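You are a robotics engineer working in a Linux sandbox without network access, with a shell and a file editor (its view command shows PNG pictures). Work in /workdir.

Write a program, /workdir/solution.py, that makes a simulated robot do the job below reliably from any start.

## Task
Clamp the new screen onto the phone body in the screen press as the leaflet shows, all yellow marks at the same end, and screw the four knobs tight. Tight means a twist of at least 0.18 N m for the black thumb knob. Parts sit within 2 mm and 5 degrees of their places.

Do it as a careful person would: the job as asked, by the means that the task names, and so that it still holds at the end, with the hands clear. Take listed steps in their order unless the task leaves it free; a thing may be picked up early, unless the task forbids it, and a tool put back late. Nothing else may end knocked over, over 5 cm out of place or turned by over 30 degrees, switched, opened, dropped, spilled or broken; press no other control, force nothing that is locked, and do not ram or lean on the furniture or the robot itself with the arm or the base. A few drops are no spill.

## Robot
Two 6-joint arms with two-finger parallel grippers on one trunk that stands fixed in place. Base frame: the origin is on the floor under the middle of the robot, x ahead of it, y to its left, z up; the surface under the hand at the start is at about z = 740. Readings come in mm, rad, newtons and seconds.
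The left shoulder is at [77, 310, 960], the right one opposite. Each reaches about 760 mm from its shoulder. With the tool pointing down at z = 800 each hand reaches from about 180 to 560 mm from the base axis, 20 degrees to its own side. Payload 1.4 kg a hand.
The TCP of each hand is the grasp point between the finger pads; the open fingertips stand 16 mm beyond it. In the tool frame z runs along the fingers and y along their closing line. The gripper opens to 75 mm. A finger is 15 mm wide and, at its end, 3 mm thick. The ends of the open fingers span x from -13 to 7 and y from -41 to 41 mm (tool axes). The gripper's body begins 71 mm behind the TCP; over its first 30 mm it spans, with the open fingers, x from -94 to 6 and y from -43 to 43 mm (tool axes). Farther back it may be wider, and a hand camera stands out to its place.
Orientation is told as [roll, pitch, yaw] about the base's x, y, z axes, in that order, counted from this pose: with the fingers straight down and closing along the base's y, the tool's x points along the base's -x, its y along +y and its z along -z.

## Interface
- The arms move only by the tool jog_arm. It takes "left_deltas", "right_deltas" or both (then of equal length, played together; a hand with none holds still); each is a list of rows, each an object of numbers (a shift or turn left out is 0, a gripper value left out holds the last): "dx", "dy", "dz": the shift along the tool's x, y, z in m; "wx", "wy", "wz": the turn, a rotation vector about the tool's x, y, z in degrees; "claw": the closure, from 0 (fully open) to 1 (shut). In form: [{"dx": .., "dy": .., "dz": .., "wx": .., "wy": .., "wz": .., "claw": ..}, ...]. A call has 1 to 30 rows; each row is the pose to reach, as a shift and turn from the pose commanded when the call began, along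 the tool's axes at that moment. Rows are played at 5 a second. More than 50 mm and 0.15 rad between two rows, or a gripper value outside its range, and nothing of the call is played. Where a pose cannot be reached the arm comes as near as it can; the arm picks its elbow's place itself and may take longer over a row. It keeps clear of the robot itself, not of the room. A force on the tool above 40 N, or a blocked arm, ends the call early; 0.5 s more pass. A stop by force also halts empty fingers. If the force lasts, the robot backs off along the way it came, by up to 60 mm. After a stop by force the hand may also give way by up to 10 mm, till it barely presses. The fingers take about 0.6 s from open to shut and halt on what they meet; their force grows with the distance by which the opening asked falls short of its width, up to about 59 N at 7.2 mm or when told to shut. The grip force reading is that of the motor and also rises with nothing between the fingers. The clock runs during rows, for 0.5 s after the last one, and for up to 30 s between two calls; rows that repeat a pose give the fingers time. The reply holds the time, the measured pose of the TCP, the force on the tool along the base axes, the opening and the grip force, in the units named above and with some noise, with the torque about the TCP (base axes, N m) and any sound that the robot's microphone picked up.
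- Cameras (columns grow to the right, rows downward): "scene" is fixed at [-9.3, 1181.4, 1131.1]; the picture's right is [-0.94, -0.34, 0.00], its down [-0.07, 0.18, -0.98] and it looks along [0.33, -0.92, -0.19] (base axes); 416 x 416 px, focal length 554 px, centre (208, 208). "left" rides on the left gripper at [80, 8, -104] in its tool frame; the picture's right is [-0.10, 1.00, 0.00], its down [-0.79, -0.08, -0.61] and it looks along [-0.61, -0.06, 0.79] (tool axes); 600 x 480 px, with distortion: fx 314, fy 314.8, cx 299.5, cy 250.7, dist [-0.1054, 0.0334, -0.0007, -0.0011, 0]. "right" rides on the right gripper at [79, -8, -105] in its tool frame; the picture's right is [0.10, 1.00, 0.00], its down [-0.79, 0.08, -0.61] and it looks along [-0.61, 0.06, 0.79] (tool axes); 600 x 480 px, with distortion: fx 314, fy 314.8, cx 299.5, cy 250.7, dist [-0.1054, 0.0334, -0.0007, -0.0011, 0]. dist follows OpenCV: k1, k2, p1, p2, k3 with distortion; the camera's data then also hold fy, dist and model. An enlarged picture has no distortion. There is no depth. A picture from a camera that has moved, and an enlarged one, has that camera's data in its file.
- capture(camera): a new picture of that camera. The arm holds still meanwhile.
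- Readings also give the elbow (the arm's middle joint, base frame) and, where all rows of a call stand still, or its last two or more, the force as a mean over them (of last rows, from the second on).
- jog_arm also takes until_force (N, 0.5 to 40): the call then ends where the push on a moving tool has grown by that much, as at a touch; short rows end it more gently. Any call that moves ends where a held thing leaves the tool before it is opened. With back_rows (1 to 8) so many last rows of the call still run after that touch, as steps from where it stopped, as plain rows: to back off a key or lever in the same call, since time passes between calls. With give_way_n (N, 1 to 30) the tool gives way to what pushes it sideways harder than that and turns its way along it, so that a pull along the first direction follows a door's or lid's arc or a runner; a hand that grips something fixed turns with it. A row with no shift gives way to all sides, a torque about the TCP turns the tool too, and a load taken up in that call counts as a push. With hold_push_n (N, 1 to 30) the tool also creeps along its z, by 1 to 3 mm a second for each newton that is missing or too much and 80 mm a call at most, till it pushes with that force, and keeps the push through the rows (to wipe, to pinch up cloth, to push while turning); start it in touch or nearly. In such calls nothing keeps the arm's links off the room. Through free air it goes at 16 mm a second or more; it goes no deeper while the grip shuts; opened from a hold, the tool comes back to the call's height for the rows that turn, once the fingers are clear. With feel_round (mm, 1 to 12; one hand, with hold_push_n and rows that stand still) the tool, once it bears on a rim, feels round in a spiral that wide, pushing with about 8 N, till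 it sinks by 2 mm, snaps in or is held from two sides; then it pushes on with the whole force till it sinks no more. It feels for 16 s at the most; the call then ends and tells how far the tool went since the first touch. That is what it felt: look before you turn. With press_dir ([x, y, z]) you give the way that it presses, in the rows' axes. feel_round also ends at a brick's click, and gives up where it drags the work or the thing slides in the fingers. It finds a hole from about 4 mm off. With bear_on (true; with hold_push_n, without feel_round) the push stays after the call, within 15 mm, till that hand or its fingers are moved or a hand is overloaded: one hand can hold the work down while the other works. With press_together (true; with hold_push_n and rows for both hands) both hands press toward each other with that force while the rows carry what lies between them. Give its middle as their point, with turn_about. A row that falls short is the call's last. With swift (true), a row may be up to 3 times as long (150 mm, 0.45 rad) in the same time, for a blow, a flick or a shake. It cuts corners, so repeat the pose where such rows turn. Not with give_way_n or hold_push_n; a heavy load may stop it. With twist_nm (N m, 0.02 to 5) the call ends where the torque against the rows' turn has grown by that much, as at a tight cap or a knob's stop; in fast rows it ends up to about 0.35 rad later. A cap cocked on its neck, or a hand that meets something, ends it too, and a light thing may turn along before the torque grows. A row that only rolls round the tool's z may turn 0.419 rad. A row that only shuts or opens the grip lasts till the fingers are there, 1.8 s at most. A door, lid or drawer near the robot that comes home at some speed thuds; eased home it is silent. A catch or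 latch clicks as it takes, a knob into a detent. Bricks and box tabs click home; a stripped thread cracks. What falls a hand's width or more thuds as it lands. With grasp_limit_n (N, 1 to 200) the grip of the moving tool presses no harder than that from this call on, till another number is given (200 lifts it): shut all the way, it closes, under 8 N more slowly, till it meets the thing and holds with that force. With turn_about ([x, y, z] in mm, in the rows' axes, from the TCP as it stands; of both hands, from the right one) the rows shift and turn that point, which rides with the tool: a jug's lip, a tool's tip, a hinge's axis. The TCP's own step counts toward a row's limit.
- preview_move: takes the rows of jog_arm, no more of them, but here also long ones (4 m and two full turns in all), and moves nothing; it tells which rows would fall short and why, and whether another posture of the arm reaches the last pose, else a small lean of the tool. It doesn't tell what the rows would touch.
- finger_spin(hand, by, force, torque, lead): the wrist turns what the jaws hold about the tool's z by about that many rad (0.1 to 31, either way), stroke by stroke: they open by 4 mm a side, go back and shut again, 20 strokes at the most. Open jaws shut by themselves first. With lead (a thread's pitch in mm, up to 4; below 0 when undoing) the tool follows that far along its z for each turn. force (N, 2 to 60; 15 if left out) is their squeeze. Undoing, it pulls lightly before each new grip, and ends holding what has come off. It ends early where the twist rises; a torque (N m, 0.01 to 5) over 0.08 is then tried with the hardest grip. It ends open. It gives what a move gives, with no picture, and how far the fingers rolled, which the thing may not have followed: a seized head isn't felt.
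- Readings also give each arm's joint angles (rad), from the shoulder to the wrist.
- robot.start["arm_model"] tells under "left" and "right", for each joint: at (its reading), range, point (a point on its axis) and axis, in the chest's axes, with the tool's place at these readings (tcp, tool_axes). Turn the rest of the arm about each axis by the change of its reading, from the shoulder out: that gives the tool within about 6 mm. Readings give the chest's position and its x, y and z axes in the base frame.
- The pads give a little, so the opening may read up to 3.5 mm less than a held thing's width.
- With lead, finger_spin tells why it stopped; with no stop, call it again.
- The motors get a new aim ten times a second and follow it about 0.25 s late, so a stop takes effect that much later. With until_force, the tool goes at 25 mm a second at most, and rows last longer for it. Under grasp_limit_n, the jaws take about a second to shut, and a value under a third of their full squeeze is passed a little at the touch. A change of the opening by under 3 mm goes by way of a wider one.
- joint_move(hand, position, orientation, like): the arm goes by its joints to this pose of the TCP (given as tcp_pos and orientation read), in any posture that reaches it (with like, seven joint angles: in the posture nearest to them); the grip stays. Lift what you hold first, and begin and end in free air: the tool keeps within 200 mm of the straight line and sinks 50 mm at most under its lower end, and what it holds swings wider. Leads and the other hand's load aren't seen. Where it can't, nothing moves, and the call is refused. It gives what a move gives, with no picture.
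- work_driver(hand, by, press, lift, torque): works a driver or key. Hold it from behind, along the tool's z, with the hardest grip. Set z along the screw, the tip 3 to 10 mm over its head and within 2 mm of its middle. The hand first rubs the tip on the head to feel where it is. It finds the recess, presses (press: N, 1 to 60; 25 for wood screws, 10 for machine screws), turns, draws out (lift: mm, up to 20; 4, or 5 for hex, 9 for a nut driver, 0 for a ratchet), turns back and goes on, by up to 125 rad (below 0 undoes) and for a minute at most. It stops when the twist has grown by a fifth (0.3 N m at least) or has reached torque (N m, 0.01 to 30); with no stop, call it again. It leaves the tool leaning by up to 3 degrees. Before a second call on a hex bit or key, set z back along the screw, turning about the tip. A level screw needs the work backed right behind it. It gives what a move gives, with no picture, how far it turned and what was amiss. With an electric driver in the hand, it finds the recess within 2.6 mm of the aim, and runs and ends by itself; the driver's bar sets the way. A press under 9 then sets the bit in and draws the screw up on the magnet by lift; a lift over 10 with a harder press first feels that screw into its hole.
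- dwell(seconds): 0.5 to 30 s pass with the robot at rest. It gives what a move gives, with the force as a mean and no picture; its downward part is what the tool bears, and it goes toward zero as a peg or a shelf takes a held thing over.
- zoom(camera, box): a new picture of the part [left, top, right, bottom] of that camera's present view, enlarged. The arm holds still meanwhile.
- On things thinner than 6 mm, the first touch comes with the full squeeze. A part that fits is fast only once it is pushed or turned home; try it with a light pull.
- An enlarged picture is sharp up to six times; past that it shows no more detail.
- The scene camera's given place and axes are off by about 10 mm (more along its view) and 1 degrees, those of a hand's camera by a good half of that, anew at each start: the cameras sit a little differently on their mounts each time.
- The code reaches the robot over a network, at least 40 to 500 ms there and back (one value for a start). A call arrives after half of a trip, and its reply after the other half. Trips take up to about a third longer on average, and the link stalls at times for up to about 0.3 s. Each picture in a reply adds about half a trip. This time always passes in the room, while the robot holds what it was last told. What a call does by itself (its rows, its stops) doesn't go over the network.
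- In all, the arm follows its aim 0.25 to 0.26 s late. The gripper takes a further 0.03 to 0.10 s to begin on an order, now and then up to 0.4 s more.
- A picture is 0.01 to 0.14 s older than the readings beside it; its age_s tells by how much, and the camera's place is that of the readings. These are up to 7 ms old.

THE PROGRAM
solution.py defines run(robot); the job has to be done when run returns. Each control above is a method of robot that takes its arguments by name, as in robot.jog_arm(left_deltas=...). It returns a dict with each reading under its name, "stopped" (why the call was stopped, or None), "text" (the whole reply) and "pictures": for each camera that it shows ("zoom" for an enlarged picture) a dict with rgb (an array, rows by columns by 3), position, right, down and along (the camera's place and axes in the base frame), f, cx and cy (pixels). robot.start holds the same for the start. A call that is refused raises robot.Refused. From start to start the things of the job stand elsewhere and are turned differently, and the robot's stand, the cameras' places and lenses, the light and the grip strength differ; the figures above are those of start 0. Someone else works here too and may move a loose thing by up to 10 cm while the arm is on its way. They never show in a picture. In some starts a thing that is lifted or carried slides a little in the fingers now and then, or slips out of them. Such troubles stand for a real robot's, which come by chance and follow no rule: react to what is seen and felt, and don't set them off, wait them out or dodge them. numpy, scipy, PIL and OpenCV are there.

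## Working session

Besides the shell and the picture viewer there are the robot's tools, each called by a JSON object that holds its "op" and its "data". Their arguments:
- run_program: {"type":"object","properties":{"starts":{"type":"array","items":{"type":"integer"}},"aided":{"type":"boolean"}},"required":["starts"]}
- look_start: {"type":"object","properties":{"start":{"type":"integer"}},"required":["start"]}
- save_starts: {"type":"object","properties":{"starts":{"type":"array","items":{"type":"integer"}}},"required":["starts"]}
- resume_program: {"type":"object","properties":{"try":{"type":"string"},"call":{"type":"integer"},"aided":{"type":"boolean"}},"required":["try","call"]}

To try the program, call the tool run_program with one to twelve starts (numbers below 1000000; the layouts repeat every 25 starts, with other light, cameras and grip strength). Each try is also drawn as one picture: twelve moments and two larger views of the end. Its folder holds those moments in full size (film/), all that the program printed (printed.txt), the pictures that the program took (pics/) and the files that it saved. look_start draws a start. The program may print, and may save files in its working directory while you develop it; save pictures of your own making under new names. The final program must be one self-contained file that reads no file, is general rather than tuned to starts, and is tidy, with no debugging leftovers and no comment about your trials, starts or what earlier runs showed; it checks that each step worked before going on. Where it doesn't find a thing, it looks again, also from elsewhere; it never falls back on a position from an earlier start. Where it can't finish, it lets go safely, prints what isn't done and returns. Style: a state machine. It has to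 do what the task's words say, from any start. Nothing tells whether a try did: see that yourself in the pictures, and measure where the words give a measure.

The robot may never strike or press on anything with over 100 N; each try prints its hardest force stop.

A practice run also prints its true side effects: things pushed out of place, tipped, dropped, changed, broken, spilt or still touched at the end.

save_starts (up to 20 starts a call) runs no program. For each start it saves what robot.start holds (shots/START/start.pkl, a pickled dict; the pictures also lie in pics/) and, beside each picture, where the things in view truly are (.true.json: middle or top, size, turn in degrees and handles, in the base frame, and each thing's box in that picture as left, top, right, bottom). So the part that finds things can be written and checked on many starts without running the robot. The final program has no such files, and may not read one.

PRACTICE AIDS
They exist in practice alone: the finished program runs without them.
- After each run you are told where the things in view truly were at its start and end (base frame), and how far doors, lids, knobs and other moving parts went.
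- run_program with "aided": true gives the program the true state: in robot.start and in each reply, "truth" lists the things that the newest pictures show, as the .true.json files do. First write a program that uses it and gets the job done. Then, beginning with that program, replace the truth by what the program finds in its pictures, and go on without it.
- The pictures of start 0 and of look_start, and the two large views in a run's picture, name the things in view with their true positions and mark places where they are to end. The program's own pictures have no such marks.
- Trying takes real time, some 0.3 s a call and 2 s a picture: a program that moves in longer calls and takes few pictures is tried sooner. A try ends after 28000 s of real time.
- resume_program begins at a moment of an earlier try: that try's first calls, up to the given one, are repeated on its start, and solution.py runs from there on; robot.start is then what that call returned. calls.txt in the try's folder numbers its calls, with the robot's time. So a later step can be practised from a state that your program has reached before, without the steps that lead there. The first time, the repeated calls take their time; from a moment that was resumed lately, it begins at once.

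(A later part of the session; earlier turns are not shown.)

```bash
cd /workdir && wc -l src/*.py && cat src/00_head.py src/70_job.py
```

```text
   20 src/00_head.py
  110 src/10_geom.py
   99 src/20_kin.py
  204 src/30_shapes.py
  374 src/40_vision.py
  241 src/50_arm.py
  268 src/60_plan.py
  582 src/70_job.py
 1898 total
"""Clamps a new screen onto a phone body in the screen press.

The leaflet's order is: pad, phone body, screen, press plate, two bars, four collars, four knobs.
The left hand assembles; what it cannot take as it lies is first set down anew by either hand.
Things are found by colour and then measured by fitting their edges in the hand cameras' pictures.
Lengths are in mm and angles in rad; a pose is a 4 x 4 matrix in the robot's base frame.
"""
from dataclasses import dataclass
from enum import Enum, auto
from functools import cached_property, lru_cache
from itertools import product

import cv2
import numpy as np
from scipy.linalg import block_diag
from scipy.ndimage import gaussian_filter1d
from scipy.optimize import least_squares
from scipy.spatial import ConvexHull
from scipy.spatial.transform import Rotation

# ---------------------------------------------------------------- the job

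class State(Enum):
    CALIBRATE = auto()
    SURVEY = auto()
    CHOOSE = auto()
    MEASURE = auto()
    PICK = auto()
    SET_DOWN = auto()
    INSERT = auto()
    START_KNOB = auto()
    RUN_DOWN = auto()
    VERIFY = auto()
    TIGHTEN = auto()
    INSPECT = auto()
    RECOVER = auto()
    LEAVE = auto()
    END = auto()


PRESS_LOOKOUTS = [(520, 100), (520, -50), (450, 220), (400, 50), (580, 160), (450, -180)]
SURVEY_POINTS = [(610, 110), (470, 100), (320, 110), (320, 330), (470, 330), (610, 330)]
FINGERTIP_POSES = [(290, 420, 0), (270, 280, -10), (260, 500, -5), (260, 150, -5), (260, 350, -5)]     # x, y, lean
FINGERTIP_BOX = [155, 120, 445, 300]
SEARCH = [(0, 0), (0, 0), (-1.2, 0), (1.2, 0), (0, 0), (-0.7, 1), (-0.7, -1), (0.7, 1), (0.7, -1), (-2.5, 0), (2.5, 0)]
FULL_GRIP, SPIN_GRIP = 200, 20     # N
RUN_DOWN_Z = KNOB.seat_z        # a knob that goes lower on its own tips its bar
TIGHT_TWIST, WRIST_FRICTION = 0.18, 0.09     # N m
MOST_SETBACKS, MOST_SURVEYS, MOST_ROUNDS = 40, 6, 14


class Job:
    """Each state has a method of its name, which gives the next state or raises a Setback."""

    def __init__(self, robot):
        self.robot, self.bench = robot, Bench()
        self.left, self.right = self.arms = Arm(robot, "left"), Arm(robot, "right")
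        self.arm = None             # the arm that is at work; the other one is parked
        self.part = self.grasp = None
        self.holding = False
        self.board_colours = {}
        self.calibrated = self.press_lost = False
        self.setbacks = self.surveys = self.rounds = 0

    def after_setback(self, state):
        self.setbacks += 1
        if state in (State.PICK, State.SET_DOWN):
            self.bench.failed_tips.append(self.grasp.tip)
        if state is State.LEAVE:
            return State.END
        return State.RECOVER if self.setbacks < MOST_SETBACKS + 4 * self.holding else State.LEAVE

    def left_undone(self):
        missing = [f"{kind.name} not in the press" for kind in LEAFLET for _ in self.bench.free_seats(kind)]
        return missing + ["knob not tight" for knob in self.knobs if not knob.tight]

    @property
    def knobs(self):
        return [part for part in self.bench.shape.seated if part.kind is KNOB]

    # ------------------------------------------------------------ states

    def calibrate(self):
        """Finds the press, and from many views of it how each arm's readings are off."""
        bench, tips, sightings = self.bench, {}, []
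        for arm in self.arms:
            arm.anchor()
            self.park(arm)
        for arm in self.arms:
            self.use(arm)
            tips[arm] = self.find_fingertips()
            arm.mount = moved(arm.read_mount, -apply(arm.read_mount, tips[arm]))
            view, fit = self.find_press()
            prior = level(np.r_[fit.frame[:2, 3], PRESS_Z], heading(fit.frame[:3, 0]))
            for joints in [None, *self.varied_viewpoints(prior[:3, 3])]:
                if joints is not None:
                    arm.travel(joints, z=TRAVEL_Z + 15)
                    view = arm.look(bench.press[:3, 3], 115)
                    guesses = [moved(bench.press, EZ * z, EZ * yaw * DEG) for z in (-10, 0, 10) for yaw in (-3, 0, 3)]
                    loose = spread_of(30, 30, 6, 6)
                    fit = refine([view], bench.shape, locate([view], bench.shape, guesses, loose, 35).frame, loose, 2)
                if fit.good(0.7):
                    sightings.append((arm, arm.angles, inverse(view.frame) @ fit.frame))
                    bench.press = bench.board = calibrate(self.arms, sightings, tips, prior)
            if sum(sighting[0] is arm for sighting in sightings) < (3 if self.setbacks else 5):
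                raise Setback(f"the {arm.side} camera has too few good views of the press")
        self.calibrated = True
        return State.SURVEY

    def survey(self):
        """Looks over the whole bench, each time from other places."""
        self.bench.loose = []
        nudge, yaw = 40 * toward(2.0 * self.surveys) * min(self.surveys, 1), 0.4 * np.sin(2.0 * self.surveys)
        self.surveys += 1
        for arm in (self.right, self.left):
            self.use(arm)
            views = [self.look_from_above(np.array([x, arm.sign * y, TABLE_Z]) + nudge, 340, yaw) for x, y in SURVEY_POINTS]
            views = [view for view in views if view is not None]
            self.board_colours[arm] = board_colour(views, self.bench.board)
            for view in views:
                self.note_parts(view)
        return State.CHOOSE

    def choose(self):
        kind = next((kind for kind in LEAFLET if self.bench.free_seats(kind)), None)
        if any(knob.frame[2, 3] > RUN_DOWN_Z + 0.3 for knob in self.knobs):
            return State.RUN_DOWN
        if kind is None:
            return State.TIGHTEN if self.left_undone() and self.rounds < MOST_ROUNDS else State.LEAVE
        least = SURE if self.surveys < 2 else 0.7 if self.surveys < 3 else 0
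        candidates = [part for part in self.bench.loose if part.kind is kind and part.score > least]
        if not candidates:
            return State.SURVEY if self.surveys < MOST_SURVEYS else State.LEAVE
        self.part = max(candidates, key=lambda part: part.score)
        return State.MEASURE

    def measure(self):
        """Finds from two near views how the chosen part lies, and plans how to take it."""
        part, kind, bench = self.part, self.part.kind, self.bench
        arm = self.use(self.left if part.middle[1] > -60 + (part.middle[0] - 400) / 3 else self.right)
        views, frame = [], None
        for joints in self.stereo_viewpoints(part.middle, 225 + kind.length / 4, (48 if kind is KNOB else 30) * DEG):
            arm.travel(joints, FULL_GAP)
            views.append(arm.look(part.middle, kind.length / 2 + 28))
        fit = views and find_lie(views, kind, part.frame)
        if fit and fit.good(0.75 if kind is COLLAR else 0.6):
            frame = marked_end_first(views, kind, fit.frame) if kind in MARKED else fit.frame
        if frame is None or bench.is_seated(Part(kind, frame), 3 if kind.flat else 10):
            bench.loose.remove(part)
            if part.score > SURE:
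                self.look_around(part.middle)
            return State.CHOOSE
        part.frame, part.score = stood_up(kind, frame), MEASURED
        if kind is not KNOB and any(self.confirm_seated(seat) for seat in bench.seats_under(part)):
            return State.CHOOSE
        self.grasp = bench.plan(self.left, self.right, part)
        if self.grasp is None:
            bench.loose.remove(part)
            raise Setback(f"a {kind.name} cannot be reached")
        return State.PICK

    def pick(self):
        part, kind, grasp = self.part, self.part.kind, self.grasp
        arm = self.use(grasp.arm)
        self.straddle()
        grasp.grip = grasp.taken = settled(kind, inverse(arm.tip) @ stood_up(kind, part.frame))
        self.holding = True
        arm.set_gap(0, grasp_limit_n=FULL_GRIP)
        self.check_hold()
        arm.rise(40)
        self.check_hold()
        self.sight_grip(arm.look(apply(arm.tip @ grasp.grip, kind.middle), kind.length / 2 + 20))
        if grasp.seat is None:
            return State.SET_DOWN
        return State.START_KNOB if kind is KNOB else State.INSERT

    def set_down(self):
        """Puts the held part where the left hand can take it well, or else back where it was."""
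        arm, grasp = self.arm, self.grasp
        joints = self.bench.to_ground(arm, self.part, grasp.grip, self.left)
        joints = grasp.joints if joints is None else joints
        grasp.tip, grasp.seat = forward(arm.sign, joints), None
        arm.travel(arm.at_height(joints, grasp.tip[2, 3] + 14), pace=0.6)
        self.check_hold()
        arm.aim(grasp.tip, np.zeros(3), 5, 25)
        arm.swing(grasp.tip[2, 3] - 6)
        self.let_go()
        self.part.set_downs += 1
        self.setbacks += self.part.set_downs > 2
        return State.MEASURE if self.setbacks < MOST_SETBACKS else State.LEAVE

    def insert(self):
        """Sets the held part on its pins or studs, aiming anew from each touch until it slides down them."""
        arm, kind = self.arm, self.part.kind
        self.hover()
        for offset in SEARCH:
            self.touch_down(offset)
            if self.height_in_press() > kind.entry_z - 1.2:
                arm.swing(arm.tip[2, 3] + 9)
            elif self.slide_home():
                self.let_go()
                return State.VERIFY
            else:
                arm.rise(kind.entry_z + 14 - self.height_in_press())
                self.sight_work()
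        raise Setback(f"the {kind.name} does not go in")

    def start_knob(self):
        """Sets the knob on its stud and turns it under a light push, until a light pull no longer lifts it."""
        arm = self.arm
        for offset in SEARCH:
            self.hover()
            self.touch_down(offset)
            stud = apply(self.bench.press, self.grasp.seat[:3, 3])
            tips = [moved(turned_about(arm.tip, stud, -EZ * turn), -6 * EZ) for turn in np.linspace(0, FIRST_TURN, 13)[1:]]
            commands = arm.led([self.reach(tip) for tip in tips])
            arm.play(commands + commands[-1:])
            if self.is_stuck():
                return self.leave_on_thread()
        raise Setback("the knob does not find its thread")

    def run_down(self):
        """Turns the highest knob down until it is about to bear on its collar."""
        arm, knob = self.left, max(self.knobs, key=lambda knob: knob.frame[2, 3])
        longest = self.go_to_knob(knob)
        for _ in range(40):
            left = (knob.frame[2, 3] - RUN_DOWN_Z) / THREAD_PITCH * 2 * np.pi
            if left < 20 * DEG:
                return State.INSPECT
            path = longest[:int(left / STROKE_STEP) + 2]
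            self.take_knob(path[0], SPIN_GRIP)
            if self.turn_knob(knob, arm.led(path[1:])):
                raise Setback("the fingers slipped off the knob")
            back = arm.led(path[-2::-1])
            arm.play([arm.command, *back, back[-1], path[0] - arm.offsets], SPIN_GAP)
        raise Setback("the knob does not run down")

    def verify(self):
        if not self.confirm_seated(self.grasp.seat):
            raise Setback(f"the {self.part.kind.name} does not sit in its place")
        return State.CHOOSE

    def tighten(self):
        """One stroke for each knob in turn, so that the bars stay level. The twist is read after each short step."""
        self.rounds += 1
        for knob in [knob for knob in self.knobs if not knob.tight]:
            path = self.go_to_knob(knob)
            self.take_knob(path[0], FULL_GRIP)
            commands = self.arm.led(path[1:])
            for first in range(0, len(commands) - 1, 2):
                slipped_off = self.turn_knob(knob, commands[first:first + 2])
                knob.hard_steps += self.arm.torque[2] > TIGHT_TWIST + WRIST_FRICTION
                if knob.tight or slipped_off:
                    break
            self.arm.relax()
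            self.arm.set_gap(SPIN_GAP)
        return State.CHOOSE if self.left_undone() else State.INSPECT

    def inspect(self):
        """Sees whether each knob is on its stud, and as far down as its turns say."""
        unseen = self.knobs
        for side in (0, 1):
            if unseen:
                view = self.overlook_press(side)
                unseen = [knob for knob in unseen if not self.sight_seated(knob, view)]
        for knob in unseen:
            self.bench.shape.seated.remove(knob)
            self.look_around(apply(self.bench.press, knob.middle))
        return State.CHOOSE

    def recover(self):
        """Gets the hand clear, and finds again what may have moved."""
        arm, bench, part = self.arm, self.bench, self.part
        if not self.calibrated:
            return State.CALIBRATE
        if self.holding and self.has_hold() and self.is_stuck():
            if part.kind is KNOB and self.grasp.seat is not None and self.height_in_press() > KNOB.seat_z:
                return self.leave_on_thread()
            self.let_go()
        elif self.holding and not self.has_hold():
            self.let_go()
            part.frame[2, 3] = bench.ground_z(part.middle)
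        elif not self.holding:
            arm.set_gap(max(arm.gap, SPIN_GAP))
        arm.rise(max(TRAVEL_Z - arm.tip[2, 3], 10))
        if self.press_lost:
            frame = self.find_press()[1].frame
            bench.press, self.press_lost = level(np.r_[frame[:2, 3], PRESS_Z], heading(frame[:3, 0])), False
        if self.holding:
            return State.SET_DOWN
        if part not in bench.loose:
            return State.INSPECT
        self.look_around(part.middle)
        return State.CHOOSE

    def leave(self):
        if self.holding:
            self.arm.swing(self.bench.ground_z(self.arm.tip[:3, 3]))
            self.let_go()
        elif self.arm is not None:
            self.arm.set_gap(max(self.arm.gap, SPIN_GAP))
        for arm in self.arms:
            self.park(arm)
        return State.END

    # ------------------------------------------------------------ handling

    @staticmethod
    def park(arm):
        arm.travel(joints_for(arm.sign, pose((290, arm.sign * 420, 940), tool_rotation(0, 0))), FULL_GAP)

    def use(self, arm):
        if self.arm not in (None, arm):
            self.park(self.arm)
        self.arm = arm
        return arm

    def straddle(self):
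        """Brings the open fingers down on both sides of the part, correcting the aim by each miss."""
        arm, part, grasp = self.arm, self.part, self.grasp
        top, correction = part.rims[:, 2].max(), np.zeros(3)
        arm.travel(arm.at_height(grasp.joints, top + 14), grasp.gap)
        self.track_part(spread_of(6, 2.5, 1, 3), 14)
        within = 5 if not part.kind.round else 3 if grasp.seat is None else 2
        for attempt in range(3):
            arm.aim(moved(grasp.tip, correction), np.zeros(3), within / 2.2, 25)
            arm.swing(grasp.tip[2, 3] - (6 if grasp.on_ground else 0))
            if grasp.seat is not None:
                self.track_part(spread_of(3, 1.5, 1, 2), 6)
            miss, middle_line = grasp.tip[:3, 3] - arm.tip[:3, 3], arm.tip[:3, :3] @ WEDGE
            beside = miss - middle_line * miss[2] / middle_line[2]
            ahead, across, _ = beside @ rot(EZ * yaw_of(arm.tip))
            if abs(ahead) < within * (1 + attempt / 4) and abs(across) < 7 and -miss[2] < max(grasp.depth - 1, 3):
                return
            correction += 0.7 * beside
            arm.swing(top + 8)
        raise Setback(f"the fingers do not get down beside the {part.kind.name}")

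    def has_hold(self):
        return -5 < self.arm.gap - self.grasp.width < 2.5

    def check_hold(self):
        if not self.has_hold():
            raise Setback(f"the {self.part.kind.name} is not in the fingers")

    def is_stuck(self):
        """Pulls lightly on the held part."""
        arm, z = self.arm, self.arm.tip[2, 3]
        arm.swing(z + 16)
        if arm.tip[2, 3] > z + 9:
            return False
        arm.swing(z)
        return True

    def let_go(self):
        arm, part = self.arm, self.part
        arm.relax()
        part.frame = arm.tip @ self.grasp.grip
        arm.set_gap(max(arm.gap, part.kind.width - 2) + (10 if part.kind.flat else 16))
        self.holding = False
        arm.rise(45)

    def leave_on_thread(self):
        self.bench.loose.remove(self.part)
        z = THREAD_START - THREAD_PITCH * FIRST_TURN / (2 * np.pi)
        self.bench.shape.seated.append(Part(KNOB, moved(self.grasp.seat, EZ * z)))
        self.let_go()
        return State.RUN_DOWN

    def reach(self, tip):
        joints, _ = nearest_joints(self.arm.sign, tip, tip[:3, 3], 3 * DEG)
        if joints is None:
            raise Setback("the place is out of reach")
        return joints

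    def go_to_knob(self, knob):
        """Brings the open fingers over a seated knob. Gives the path of a stroke."""
        arm = self.use(self.left)
        path = self.bench.stroke(arm, knob)
        if len(path) > 3:
            arm.travel(arm.at_height(path[0], PRESS_Z + STUD_TOP + 25), SPIN_GAP, z=TRAVEL_Z - 10)
            self.sight_press(arm.look())
            path = self.bench.stroke(arm, knob)
        if len(path) <= 3:
            raise Setback("there is no room to turn a knob")
        return path

    def take_knob(self, joints, grip):
        arm, tip = self.arm, forward(self.arm.sign, joints)
        if norm(arm.tip[:3, 3] - tip[:3, 3]) > 4:
            arm.aim(tip, np.zeros(3), 2, 0)
            arm.swing(tip[2, 3])
        arm.play([arm.command], 0, grasp_limit_n=grip)
        if not -5 < arm.gap - KNOB.width < 2.5:
            raise Setback("the knob is not between the fingers")

    def turn_knob(self, knob, commands):
        """Turns the held knob and keeps count of its height. Gives the reason if the robot stopped early."""
        yaw = yaw_of(self.arm.tip)
        stopped = self.arm.send(commands + commands[-1:])
        knob.frame = moved(knob.frame, -EZ * THREAD_PITCH * wrap(yaw - yaw_of(self.arm.tip)) / (2 * np.pi))
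        return stopped

    def hover(self):
        arm, goal = self.arm, self.grasp.goal
        z = forward(arm.sign, goal)[2, 3] + 18
        arm.travel(arm.at_height(goal, z), z=z if norm(arm.tip[:3, 3] - forward(arm.sign, goal)[:3, 3]) < 30 else TRAVEL_Z, pace=0.6)
        self.sight_work()
        self.aim_at_seat((0, 0), 2.5)
        self.sight_work()

    def aim_at_seat(self, offset, within):
        """Aims the held part at its entry, or beside it by an offset ahead of and across the hand."""
        arm, kind, grasp = self.arm, self.part.kind, self.grasp
        yaw = yaw_of(forward(arm.sign, grasp.goal))
        entry = moved(self.bench.press @ moved(grasp.seat, EZ * kind.entry_z), rot(EZ * yaw)[:, :2] @ offset)
        arm.aim(hand_for(kind, entry, grasp.grip, yaw), grasp.grip[:3, 3], within, 0 if kind.round else 47)

    def touch_down(self, offset):
        """Swings the held part down on its entry, or beside it by an offset."""
        arm, kind = self.arm, self.part.kind
        self.aim_at_seat(offset, 0.5 if kind is KNOB else 0.7)
        arm.swing(arm.tip[2, 3] - self.height_in_press() + kind.entry_z - 7.5)
        self.sight_work()

    def slide_home(self):
        """Lowers the part along its guides while the fingertips have room. Gives whether it can be let go."""
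        arm, kind = self.arm, self.part.kind
        lowest = kind.seat_z + max(self.height_in_press() - (inverse(self.bench.press) @ arm.tip)[2, 3], 0)
        for beyond in (4, 8):
            if self.height_in_press() > lowest + 3:
                arm.lower(arm.tip[2, 3] - self.height_in_press() + lowest - beyond)
                if self.height_in_press() > lowest + 3:
                    arm.play(arm.command + WRIST_SHAKE)
                self.sight_work()
        underside = apply(inverse(self.bench.press) @ arm.tip @ self.grasp.grip, kind.rims * [1, 1, 0])
        return underside[:, 2].max() < max(lowest + 6, kind.entry_z - 5)

    def height_in_press(self):
        return (inverse(self.bench.press) @ self.arm.tip @ self.grasp.grip)[2, 3]

    # ------------------------------------------------------------ looking

    def look_from_above(self, point, distance, yaw):
        options = (self.arm.viewpoint(point, distance, yaw, lean * DEG) for lean in range(0, 50, 4))
        joints = next((joints for joints in options if joints is not None), None)
        if joints is None:
            return None
        self.arm.travel(joints, None if self.holding else FULL_GAP)
        return self.arm.look()

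    def varied_viewpoints(self, point):
        arm, options = self.arm, []
        for distance, yaw, lean in product((230, 270, 320, 370, 420), range(-80, 81, 20), range(-10, 61, 10)):
            joints = arm.viewpoint(point, distance, bearing(arm.sign, point) + yaw * DEG, lean * DEG)
            if joints is not None and forward(arm.sign, joints)[2, 3] > TRAVEL_Z + 15 and (distance < 350 or len(options) < 16):
                options.append(joints)
        chosen = [arm.joints]
        for _ in range(min(8, len(options))):
            chosen.append(max(options, key=lambda joints: norm((joints - np.array(chosen)) * [2, 1, 1, 1, 1, 0.4]).min()))
        return sorted(chosen[1:], key=lambda joints: joints[5])

    def stereo_viewpoints(self, point, distance, apart):
        """The steepest view of a point, and one from about this angle beside it."""
        arm, options = self.arm, []
        for yaw, lean, farther in product(range(-60, 61, 20), range(-15, 51, 5), (0, 40, 80)):
            joints = arm.viewpoint(point, distance + farther, bearing(arm.sign, point) + yaw * DEG, lean * DEG)
            if joints is not None and forward(arm.sign, joints)[2, 3] > TRAVEL_Z - 10:
                ray = unit(apply(forward(arm.sign, joints), arm.mount[:3, 3]) - point)
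                options.append((np.arccos(ray[2]) + abs(yaw) / 600 + farther / 250 + 0.1 * strain(joints), ray, joints))
        if not options:
            return ()
        _, first_ray, first = min(options, key=lambda option: option[0])
        second = min(options, key=lambda option: option[0] + 3 * abs(norm(option[1] - first_ray) - apart))[2]
        return first, second

    def find_fingertips(self):
        arm, views = self.arm, []
        for x, y, lean in FINGERTIP_POSES:
            arm.travel(joints_for(arm.sign, pose((x, arm.sign * y, 940), tool_rotation(0, lean * DEG))), FULL_GAP)
            views.append(arm.look(box=FINGERTIP_BOX))
            middle = fingertips(views[-2:], arm.read_mount) if len(views) > 1 else None
            if middle is not None:
                return middle
        raise Setback(f"the {arm.side} camera does not show its fingertips")

    def find_press(self):
        known = [] if self.bench.press is None else [self.bench.press[:2, 3]]
        for (x, y), (distance, aside) in product(known + PRESS_LOOKOUTS, ((350, 0), (310, 0.4))):
            point = np.array([x, y, PRESS_Z])
            view = self.look_from_above(point, distance, bearing(self.arm.sign, point) + aside)
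            fit = view and spot_press(view, self.bench.shape)
            if fit:
                return view, fit
        raise Setback("the press is nowhere to be seen")

    def note_parts(self, view):
        bench = self.bench
        for new in spot_parts(view, self.board_colours[self.arm], bench.ground_z):
            kind = new.kind
            if bench.is_seated(new, 15) or apply(inverse(bench.board), new.middle)[0] > BOARD_HALF[0] + 35:
                continue
            twins = [part for part in bench.loose if part.kind is kind and norm(part.middle - new.middle) < 14 + kind.length / 10]
            if all(part.score < new.score for part in twins):
                bench.loose = [part for part in bench.loose if part not in twins] + [new]

    def look_around(self, point):
        for aside in (-0.4, 0.4):
            view = self.look_from_above(point, 330, bearing(self.arm.sign, point) + aside)
            if view is not None:
                self.note_parts(view)

    def track_part(self, spread, reach):
        """Finds the part between the open fingers, and moves the planned grasp along with it."""
        part, kind, grasp = self.part, self.part.kind, self.grasp
        fit = locate([self.arm.look(part.middle, kind.length / 2 + 22)], kind, [part.frame], spread, reach)
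        if not fit.good():
            raise Setback(f"the {kind.name} is no longer where it was")
        change = difference(fit.frame, part.frame)
        grasp.tip = moved(turned_about(grasp.tip, part.frame[:3, 3], EZ * change[5]), change[:3])
        part.frame = fit.frame

    def sight_grip(self, view):
        """Finds how the part lies in the fingers. Its distance from the camera is kept unless it has slid."""
        tip, grasp, kind = self.arm.tip, self.grasp, self.part.kind
        axes = block_diag(tip[:3, :3], tip[:3, :3])
        spread = axes @ np.diag([1, 0.4, 1, 0.3 * DEG, 0.3 * DEG, 0.5 * DEG])
        sight = unit(apply(tip, grasp.taken[:3, 3]) - view.eye)
        spread[:3] -= 0.95 * np.outer(sight, sight) @ spread[:3]
        fit = locate([view], kind, [tip @ grasp.taken], spread, 4)
        if not fit.good(0.75):
            guesses = [turned_about(tip @ grasp.taken, tip[:3, 3], tip[:3, 1] * turn * DEG) for turn in range(-24, 25, 4)]
            slid = locate([view], kind, guesses, axes @ np.diag([4, 0.4, 4, 0.5 * DEG, 5 * DEG, 0.5 * DEG]), 14)
            if slid.good(max(fit.share + 0.15, 0.6)):
                fit, grasp.taken = slid, inverse(tip) @ slid.frame
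        if fit.good():
            grasp.grip = inverse(tip) @ fit.frame

    def sight_press(self, view):
        bench = self.bench
        guess = level(bench.press[:3, 3], heading(bench.press[:3, 0]))
        fit = locate([view], bench.shape, [moved(guess, EZ * z) for z in (0, -2.5, 2.5)], spread_of(3, 2, 0.4, 1), 7)
        if not fit.good():
            self.press_lost = True
            raise Setback("the press is no longer where it was")
        bench.press = fit.frame

    def overlook_press(self, side=0):
        arm, middle = self.use(self.left), apply(self.bench.press, EZ * 25)
        arm.travel(self.stereo_viewpoints(middle, 230, 30 * DEG)[side], FULL_GAP)
        view = arm.look(middle, 100)
        self.sight_press(view)
        return view

    def confirm_seated(self, seat):
        """Sees whether the chosen part sits in the seat, and if so counts it as done."""
        placed = Part(self.part.kind, moved(seat, EZ * self.part.kind.seat_z))
        if not any(self.sight_seated(placed, self.overlook_press(side)) for side in (0, 1)):
            return False
        self.bench.loose.remove(self.part)
        self.bench.shape.seated.append(placed)
        return True

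    def sight_seated(self, part, view):
        """Whether the part sits in its place in the press. A bar's pose and a knob's height are brought up to date."""
        bench, kind = self.bench, part.kind
        expected = bench.press @ part.frame
        if kind.round:
            view = self.arm.look(apply(expected, kind.middle), 35)
        fit = locate([view], kind, [expected], spread_of(0.1, 3, 0.3, 1) if kind is KNOB else spread_of(2, 0.3, 0.3, 1.5), 4)
        miss = difference(fit.frame, expected)[:3]
        if not fit.good() or norm(miss[:2]) > 2.2:
            return False
        if kind is KNOB:
            if miss[2] > 2.5:
                part.frame, part.hard_steps = moved(part.frame, EZ * miss[2]), 0
            return True
        if kind is BAR:
            part.frame = inverse(bench.press) @ fit.frame
        caught = locate([view], kind, caught_poses(kind, expected), spread_of(2, 1, 1, 1.5), 4, keep=4)
        return miss[2] < 2.5 and caught.share < fit.share + 0.15

    def sight_work(self):
        arm, kind = self.arm, self.part.kind
        self.check_hold()
        centre = apply(arm.tip, self.grasp.grip[:3, 3])
        view = arm.look(centre - EZ * 15, 75 if kind.round else 200)
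        self.sight_grip(arm.look(centre, 28) if kind.round else view)
        view.blockers += kind.solids(arm.tip @ self.grasp.grip)
        self.sight_press(view)


def run(robot):
    job, state = Job(robot), State.CALIBRATE
    while state is not State.END:
        try:
            state = getattr(job, state.name.lower())()
        except Exception as setback:        # a Setback, a refused call or a fit that broke down
            print(f"{state.name.lower()}: {setback}")
            state = job.after_setback(state)
    undone = job.left_undone()
    print("Not done: " + "; ".join(undone) if undone else "Done: the screen is clamped and the four knobs are tight.")
```

```bash
cd /workdir && cat dev/log.py exp/f1.py tools/b.sh
```

```text
# ======================= dev logging
import pickle as _pk, traceback as _tb, time as _time, sys as _sys, io as _io, base64 as _b64, zlib as _zl
np.set_printoptions(precision=1, suppress=True, linewidth=200)
LOG = []; OUT = []; RESUME = {}; QUIET = True
U6 = np.array([1, 1, 1, 1 / DEG, 1 / DEG, 1 / DEG])
class _Rec:
    def __init__(s, r): s._r = r; s.start = r.start; s.Refused = r.Refused; s.n = 0; s.t = 0; s.last = r.start
    def __getattr__(s, name):
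        f = getattr(s._r, name)
        def call(**kw):
            try: o = f(**kw)
            finally: s.n += 1
            s.t = o.get('t', s.t); s.last = o
            for p in o.get('pictures', {}).values(): p['n'] = s.n
            LOG.append(dict(kind='call', name=name, n=s.n, kw={k: v for k, v in kw.items() if 'deltas' not in k}, o={k: v for k, v in o.items() if k != 'pictures'}))
            if o.get('stopped'): P('   STOP', o['stopped'])
            extra = [l for l in o.get('text', '').split('\n') if l and not l.startswith(('left_', 'right_', 't:', 'chest', 'left joints', 'right joints', 'stops so far'))]
            if extra and name not in ('zoom', 'capture'): P('   TEXT', extra)
            return o
        return call
_vi = View.__init__
def _view_init(s, picture, frame, blockers=()):
    _vi(s, picture, frame, blockers); s.n = picture.get('n')
View.__init__ = _view_init
def vinfo(v): return dict(n=v.n, frame=v.frame, blockers=[b.planes for b in v.blockers])
_look = Arm.look
def _look2(s, *a, **k):
    v = _look(s, *a, **k)
    LOG.append(dict(kind='look', tag=_sys._getframe(1).f_code.co_name, state=STATE, side=s.side, angles=s.angles.copy(), command=s.command.copy(), offsets=s.offsets, mount=s.mount, read_mount=s.read_mount, gap=s.gap, **vinfo(v)))
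    return v
Arm.look = _look2
_send = Arm.send
def _send2(s, *a, **k):
    r = _send(s, *a, **k)
    f = _sys._getframe(1); f = f.f_back if f.f_code.co_name == 'play' else f
    LOG.append(dict(kind='sent', tag=f.f_code.co_name, state=STATE, n=ROBOT.n, side=s.side, angles=s.angles.copy(), command=s.command.copy(), tip=s.tip, force=s.force, torque=s.torque, gap=s.gap))
    if f.f_code.co_name in ('swing', 'lower', 'set_gap'): P('   ', f.f_code.co_name, 'tip', s.tip[:3, 3], 'lag', ((s.command - s.angles) * 1000).round(), 'F', s.force, 'gap', s.gap)
    return r
Arm.send = _send2
_locate = locate
def locate(views, shape, guesses, spread, reach, *a, **k):
    f = _locate(views, shape, guesses, spread, reach, *a, **k)
    tag = _sys._getframe(1).f_code.co_name
    LOG.append(dict(kind='fit', tag=tag, state=STATE, n=ROBOT.n, views=[vinfo(v) for v in views], shape=getattr(shape, 'name', 'press'), seated=[(p.kind.name, p.frame) for p in getattr(shape, 'seated', [])], guesses=guesses, spread=spread, reach=reach, frame=f.frame, share=f.share, count=f.count))
    g = min(guesses, key=lambda g: norm(difference(f.frame, g) * U6))
    P('    fit', tag, getattr(shape, 'name', 'press'), '%.2f' % f.share, f.count, 'at', f.frame[:3, 3], 'tilt %.0f' % (tilt_of(f.frame) / DEG), 'd', difference(f.frame, g) * U6)
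    return f
ROBOT = None; STATE = None; JOB = None
def P(*a): OUT.append(' '.join(map(str, ('[%d %.0f]' % (ROBOT.n, ROBOT.t), *a))))
def PP(*a): P(*a); print(OUT[-1])
def _named(): return dict({k.name: k for k in (PAD, PHONE, SCREEN, PLATE, BAR, COLLAR, KNOB)}, robot=ROBOT, **{c.__name__: c for c in (Job, Arm, Bench, Part, Grasp, Lens, PressShape, Fit)}, **{'S' + s.name: s for s in State})
def _freeze(o, memo):
    for k, v in _NAMED.items():
        if o is v: return ('@', k)
    if type(o).__name__ in _NAMED:
        if id(o) in memo: return ('#', id(o))
        memo[id(o)] = 1
        return ('O', id(o), type(o).__name__, [(k, _freeze(v, memo)) for k, v in vars(o).items()])
    if isinstance(o, dict): return ('D', [(_freeze(k, memo), _freeze(v, memo)) for k, v in o.items()])
    if isinstance(o, (list, tuple, set)): return ('L', type(o), [_freeze(v, memo) for v in o])
    return ('V', o)
def _thaw(t, memo):
    if t[0] == '@': return _NAMED[t[1]]
    if t[0] == '#': return memo[t[1]]
    if t[0] == 'O':
        o = memo[t[1]] = Job(ROBOT) if t[2] == 'Job' and False else object.__new__(_NAMED[t[2]])
        for k, v in t[3]: setattr(o, k, _thaw(v, memo))
        return o
    if t[0] == 'D': return {_thaw(k, memo): _thaw(v, memo) for k, v in t[1]}
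    if t[0] == 'L': return t[1](_thaw(v, memo) for v in t[2])
    return t[1]
def hook(job, state): return state
def resumed(job): pass
def run(robot):
    global ROBOT, STATE, JOB, _NAMED
    ROBOT = _Rec(robot); t0 = _time.time(); _NAMED = _named()
    try:
        if RESUME and robot.start.get('t', 1) > 0:
            st = robot.start if 'left_tcp_pos' in robot.start else ROBOT.dwell(seconds=0.5)
            key = min(RESUME, key=lambda k: abs(k[0] - st['t']) + norm(np.subtract(k[1], st['left_tcp_pos'])))
            n, name, frozen = _pk.loads(_zl.decompress(_b64.b64decode(RESUME[key]))); ROBOT.n += n; ROBOT.n0 = n
            job, state = _thaw(frozen, {}), State[name]; resumed(job)
        else:
            job, state = Job(ROBOT), State.CALIBRATE
        JOB = job
        while True:
            LOG.append(dict(kind='state', n=ROBOT.n, t=ROBOT.t, name=state.name, job=_freeze(job, {})))
            state = hook(job, state)
            if state is State.END: break
            STATE = state.name
            P(state.name, job.part.kind.name if job.part else '', job.part.middle if job.part else '')
            if state is State.CHOOSE: P('  loose', ' '.join('%s:%.2f(%d,%d)' % (p.kind.name[:6], p.score, *p.middle[:2]) for p in job.bench.loose if p.score > .7))
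            if state is State.PICK: P('  grasp', job.grasp.arm.side, 'yaw %.0f lean %.0f' % (yaw_of(job.grasp.tip) / DEG, np.arcsin(-job.grasp.tip[2, 0]) / DEG), 'gap', job.grasp.gap, 'cost %.1f' % job.grasp.cost, 'seat', None if job.grasp.seat is None else job.grasp.seat[:2, 3])
            try: state = getattr(job, state.name.lower())()
            except Exception as e:
                if not isinstance(e, (Setback, robot.Refused)): P('CRASH', _tb.format_exc()[-700:])
                P('SETBACK', state.name, e); state = job.after_setback(state) if hasattr(job, 'after_setback') else State.RECOVER
    except Exception: PP(_tb.format_exc()[-900:])
    _pk.dump(LOG, open('log.pkl', 'wb')); open('out.txt', 'w').write('\n'.join(OUT) + '\n')
    print('calls', ROBOT.n, 'sim', round(ROBOT.t), 'wall', round(_time.time() - t0), 'cpu', round(_time.process_time()), 'setbacks', JOB.setbacks, 'undone', len(JOB.left_undone()))
def truth(word=None, near=None):
    T = ROBOT.last.get('truth') or []
    T = [t for t in T if word in t['name']]
    if near is not None: T = sorted(T, key=lambda t: norm(np.subtract(t['centre'], near)))[:1]
    return T
WORD = {'red pad': 'silicone', 'phone body': 'phone', 'screen': 'black screen', 'press plate': 'padded', 'clamp bar': 'bar', 'collar': 'collar', 'knob': 'knob'}
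def trel(kind, near, seat):
    b, t = truth('base'), truth(WORD[kind.name], near)
    if not b or not t: return None
    B = level((*b[0]['centre'][:2], 760), (b[0]['yaw'] + 90) * DEG)
    return (apply(inverse(B), t[0]['centre']) - seat[:3, 3] * [1, 1, 0] - EZ * kind.height / 2).round(1).tolist(), t[0]['yaw'], t[0].get('tilt'), 'base', b[0]['centre'][:2], b[0]['yaw']
_sw = Job.sight_work
def _sw2(s):
    _sw(s); f = inverse(s.bench.press) @ s.arm.tip @ s.grasp.grip
    P('   REL', _sys._getframe(1).f_code.co_name, f[:3, 3] - s.grasp.seat[:3, 3], 'axis', f[:2, 2] / DEG, 'grip', s.grasp.grip[:3, 3], 'true', trel(s.part.kind, s.arm.tip[:3, 3], s.grasp.seat))
Job.sight_work = _sw2
_st = Job.is_stuck
def _st2(s):
    t = trel(s.part.kind, s.arm.tip[:3, 3], s.grasp.seat) if s.grasp.seat is not None else None
    r = _st(s); P('   STUCK', r, t); return r
Job.is_stuck = _st2
_tk = Job.turn_knob
def _tk2(s, knob, commands):
    z = knob.frame[2, 3]; r = _tk(s, knob, commands)
    P('   TURN gap', s.arm.gap, 'deg %.0f' % ((z - knob.frame[2, 3]) * 360), 'Tz', s.arm.torque[2], 'z %.2f' % knob.frame[2, 3], trel(KNOB, s.arm.tip[:3, 3], knob.frame))
    return r
Job.turn_knob = _tk2
#!/bin/bash
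cd /workdir; cat src/*.py dev/log.py "$@" > solution.py; python3 -m py_compile solution.py
```

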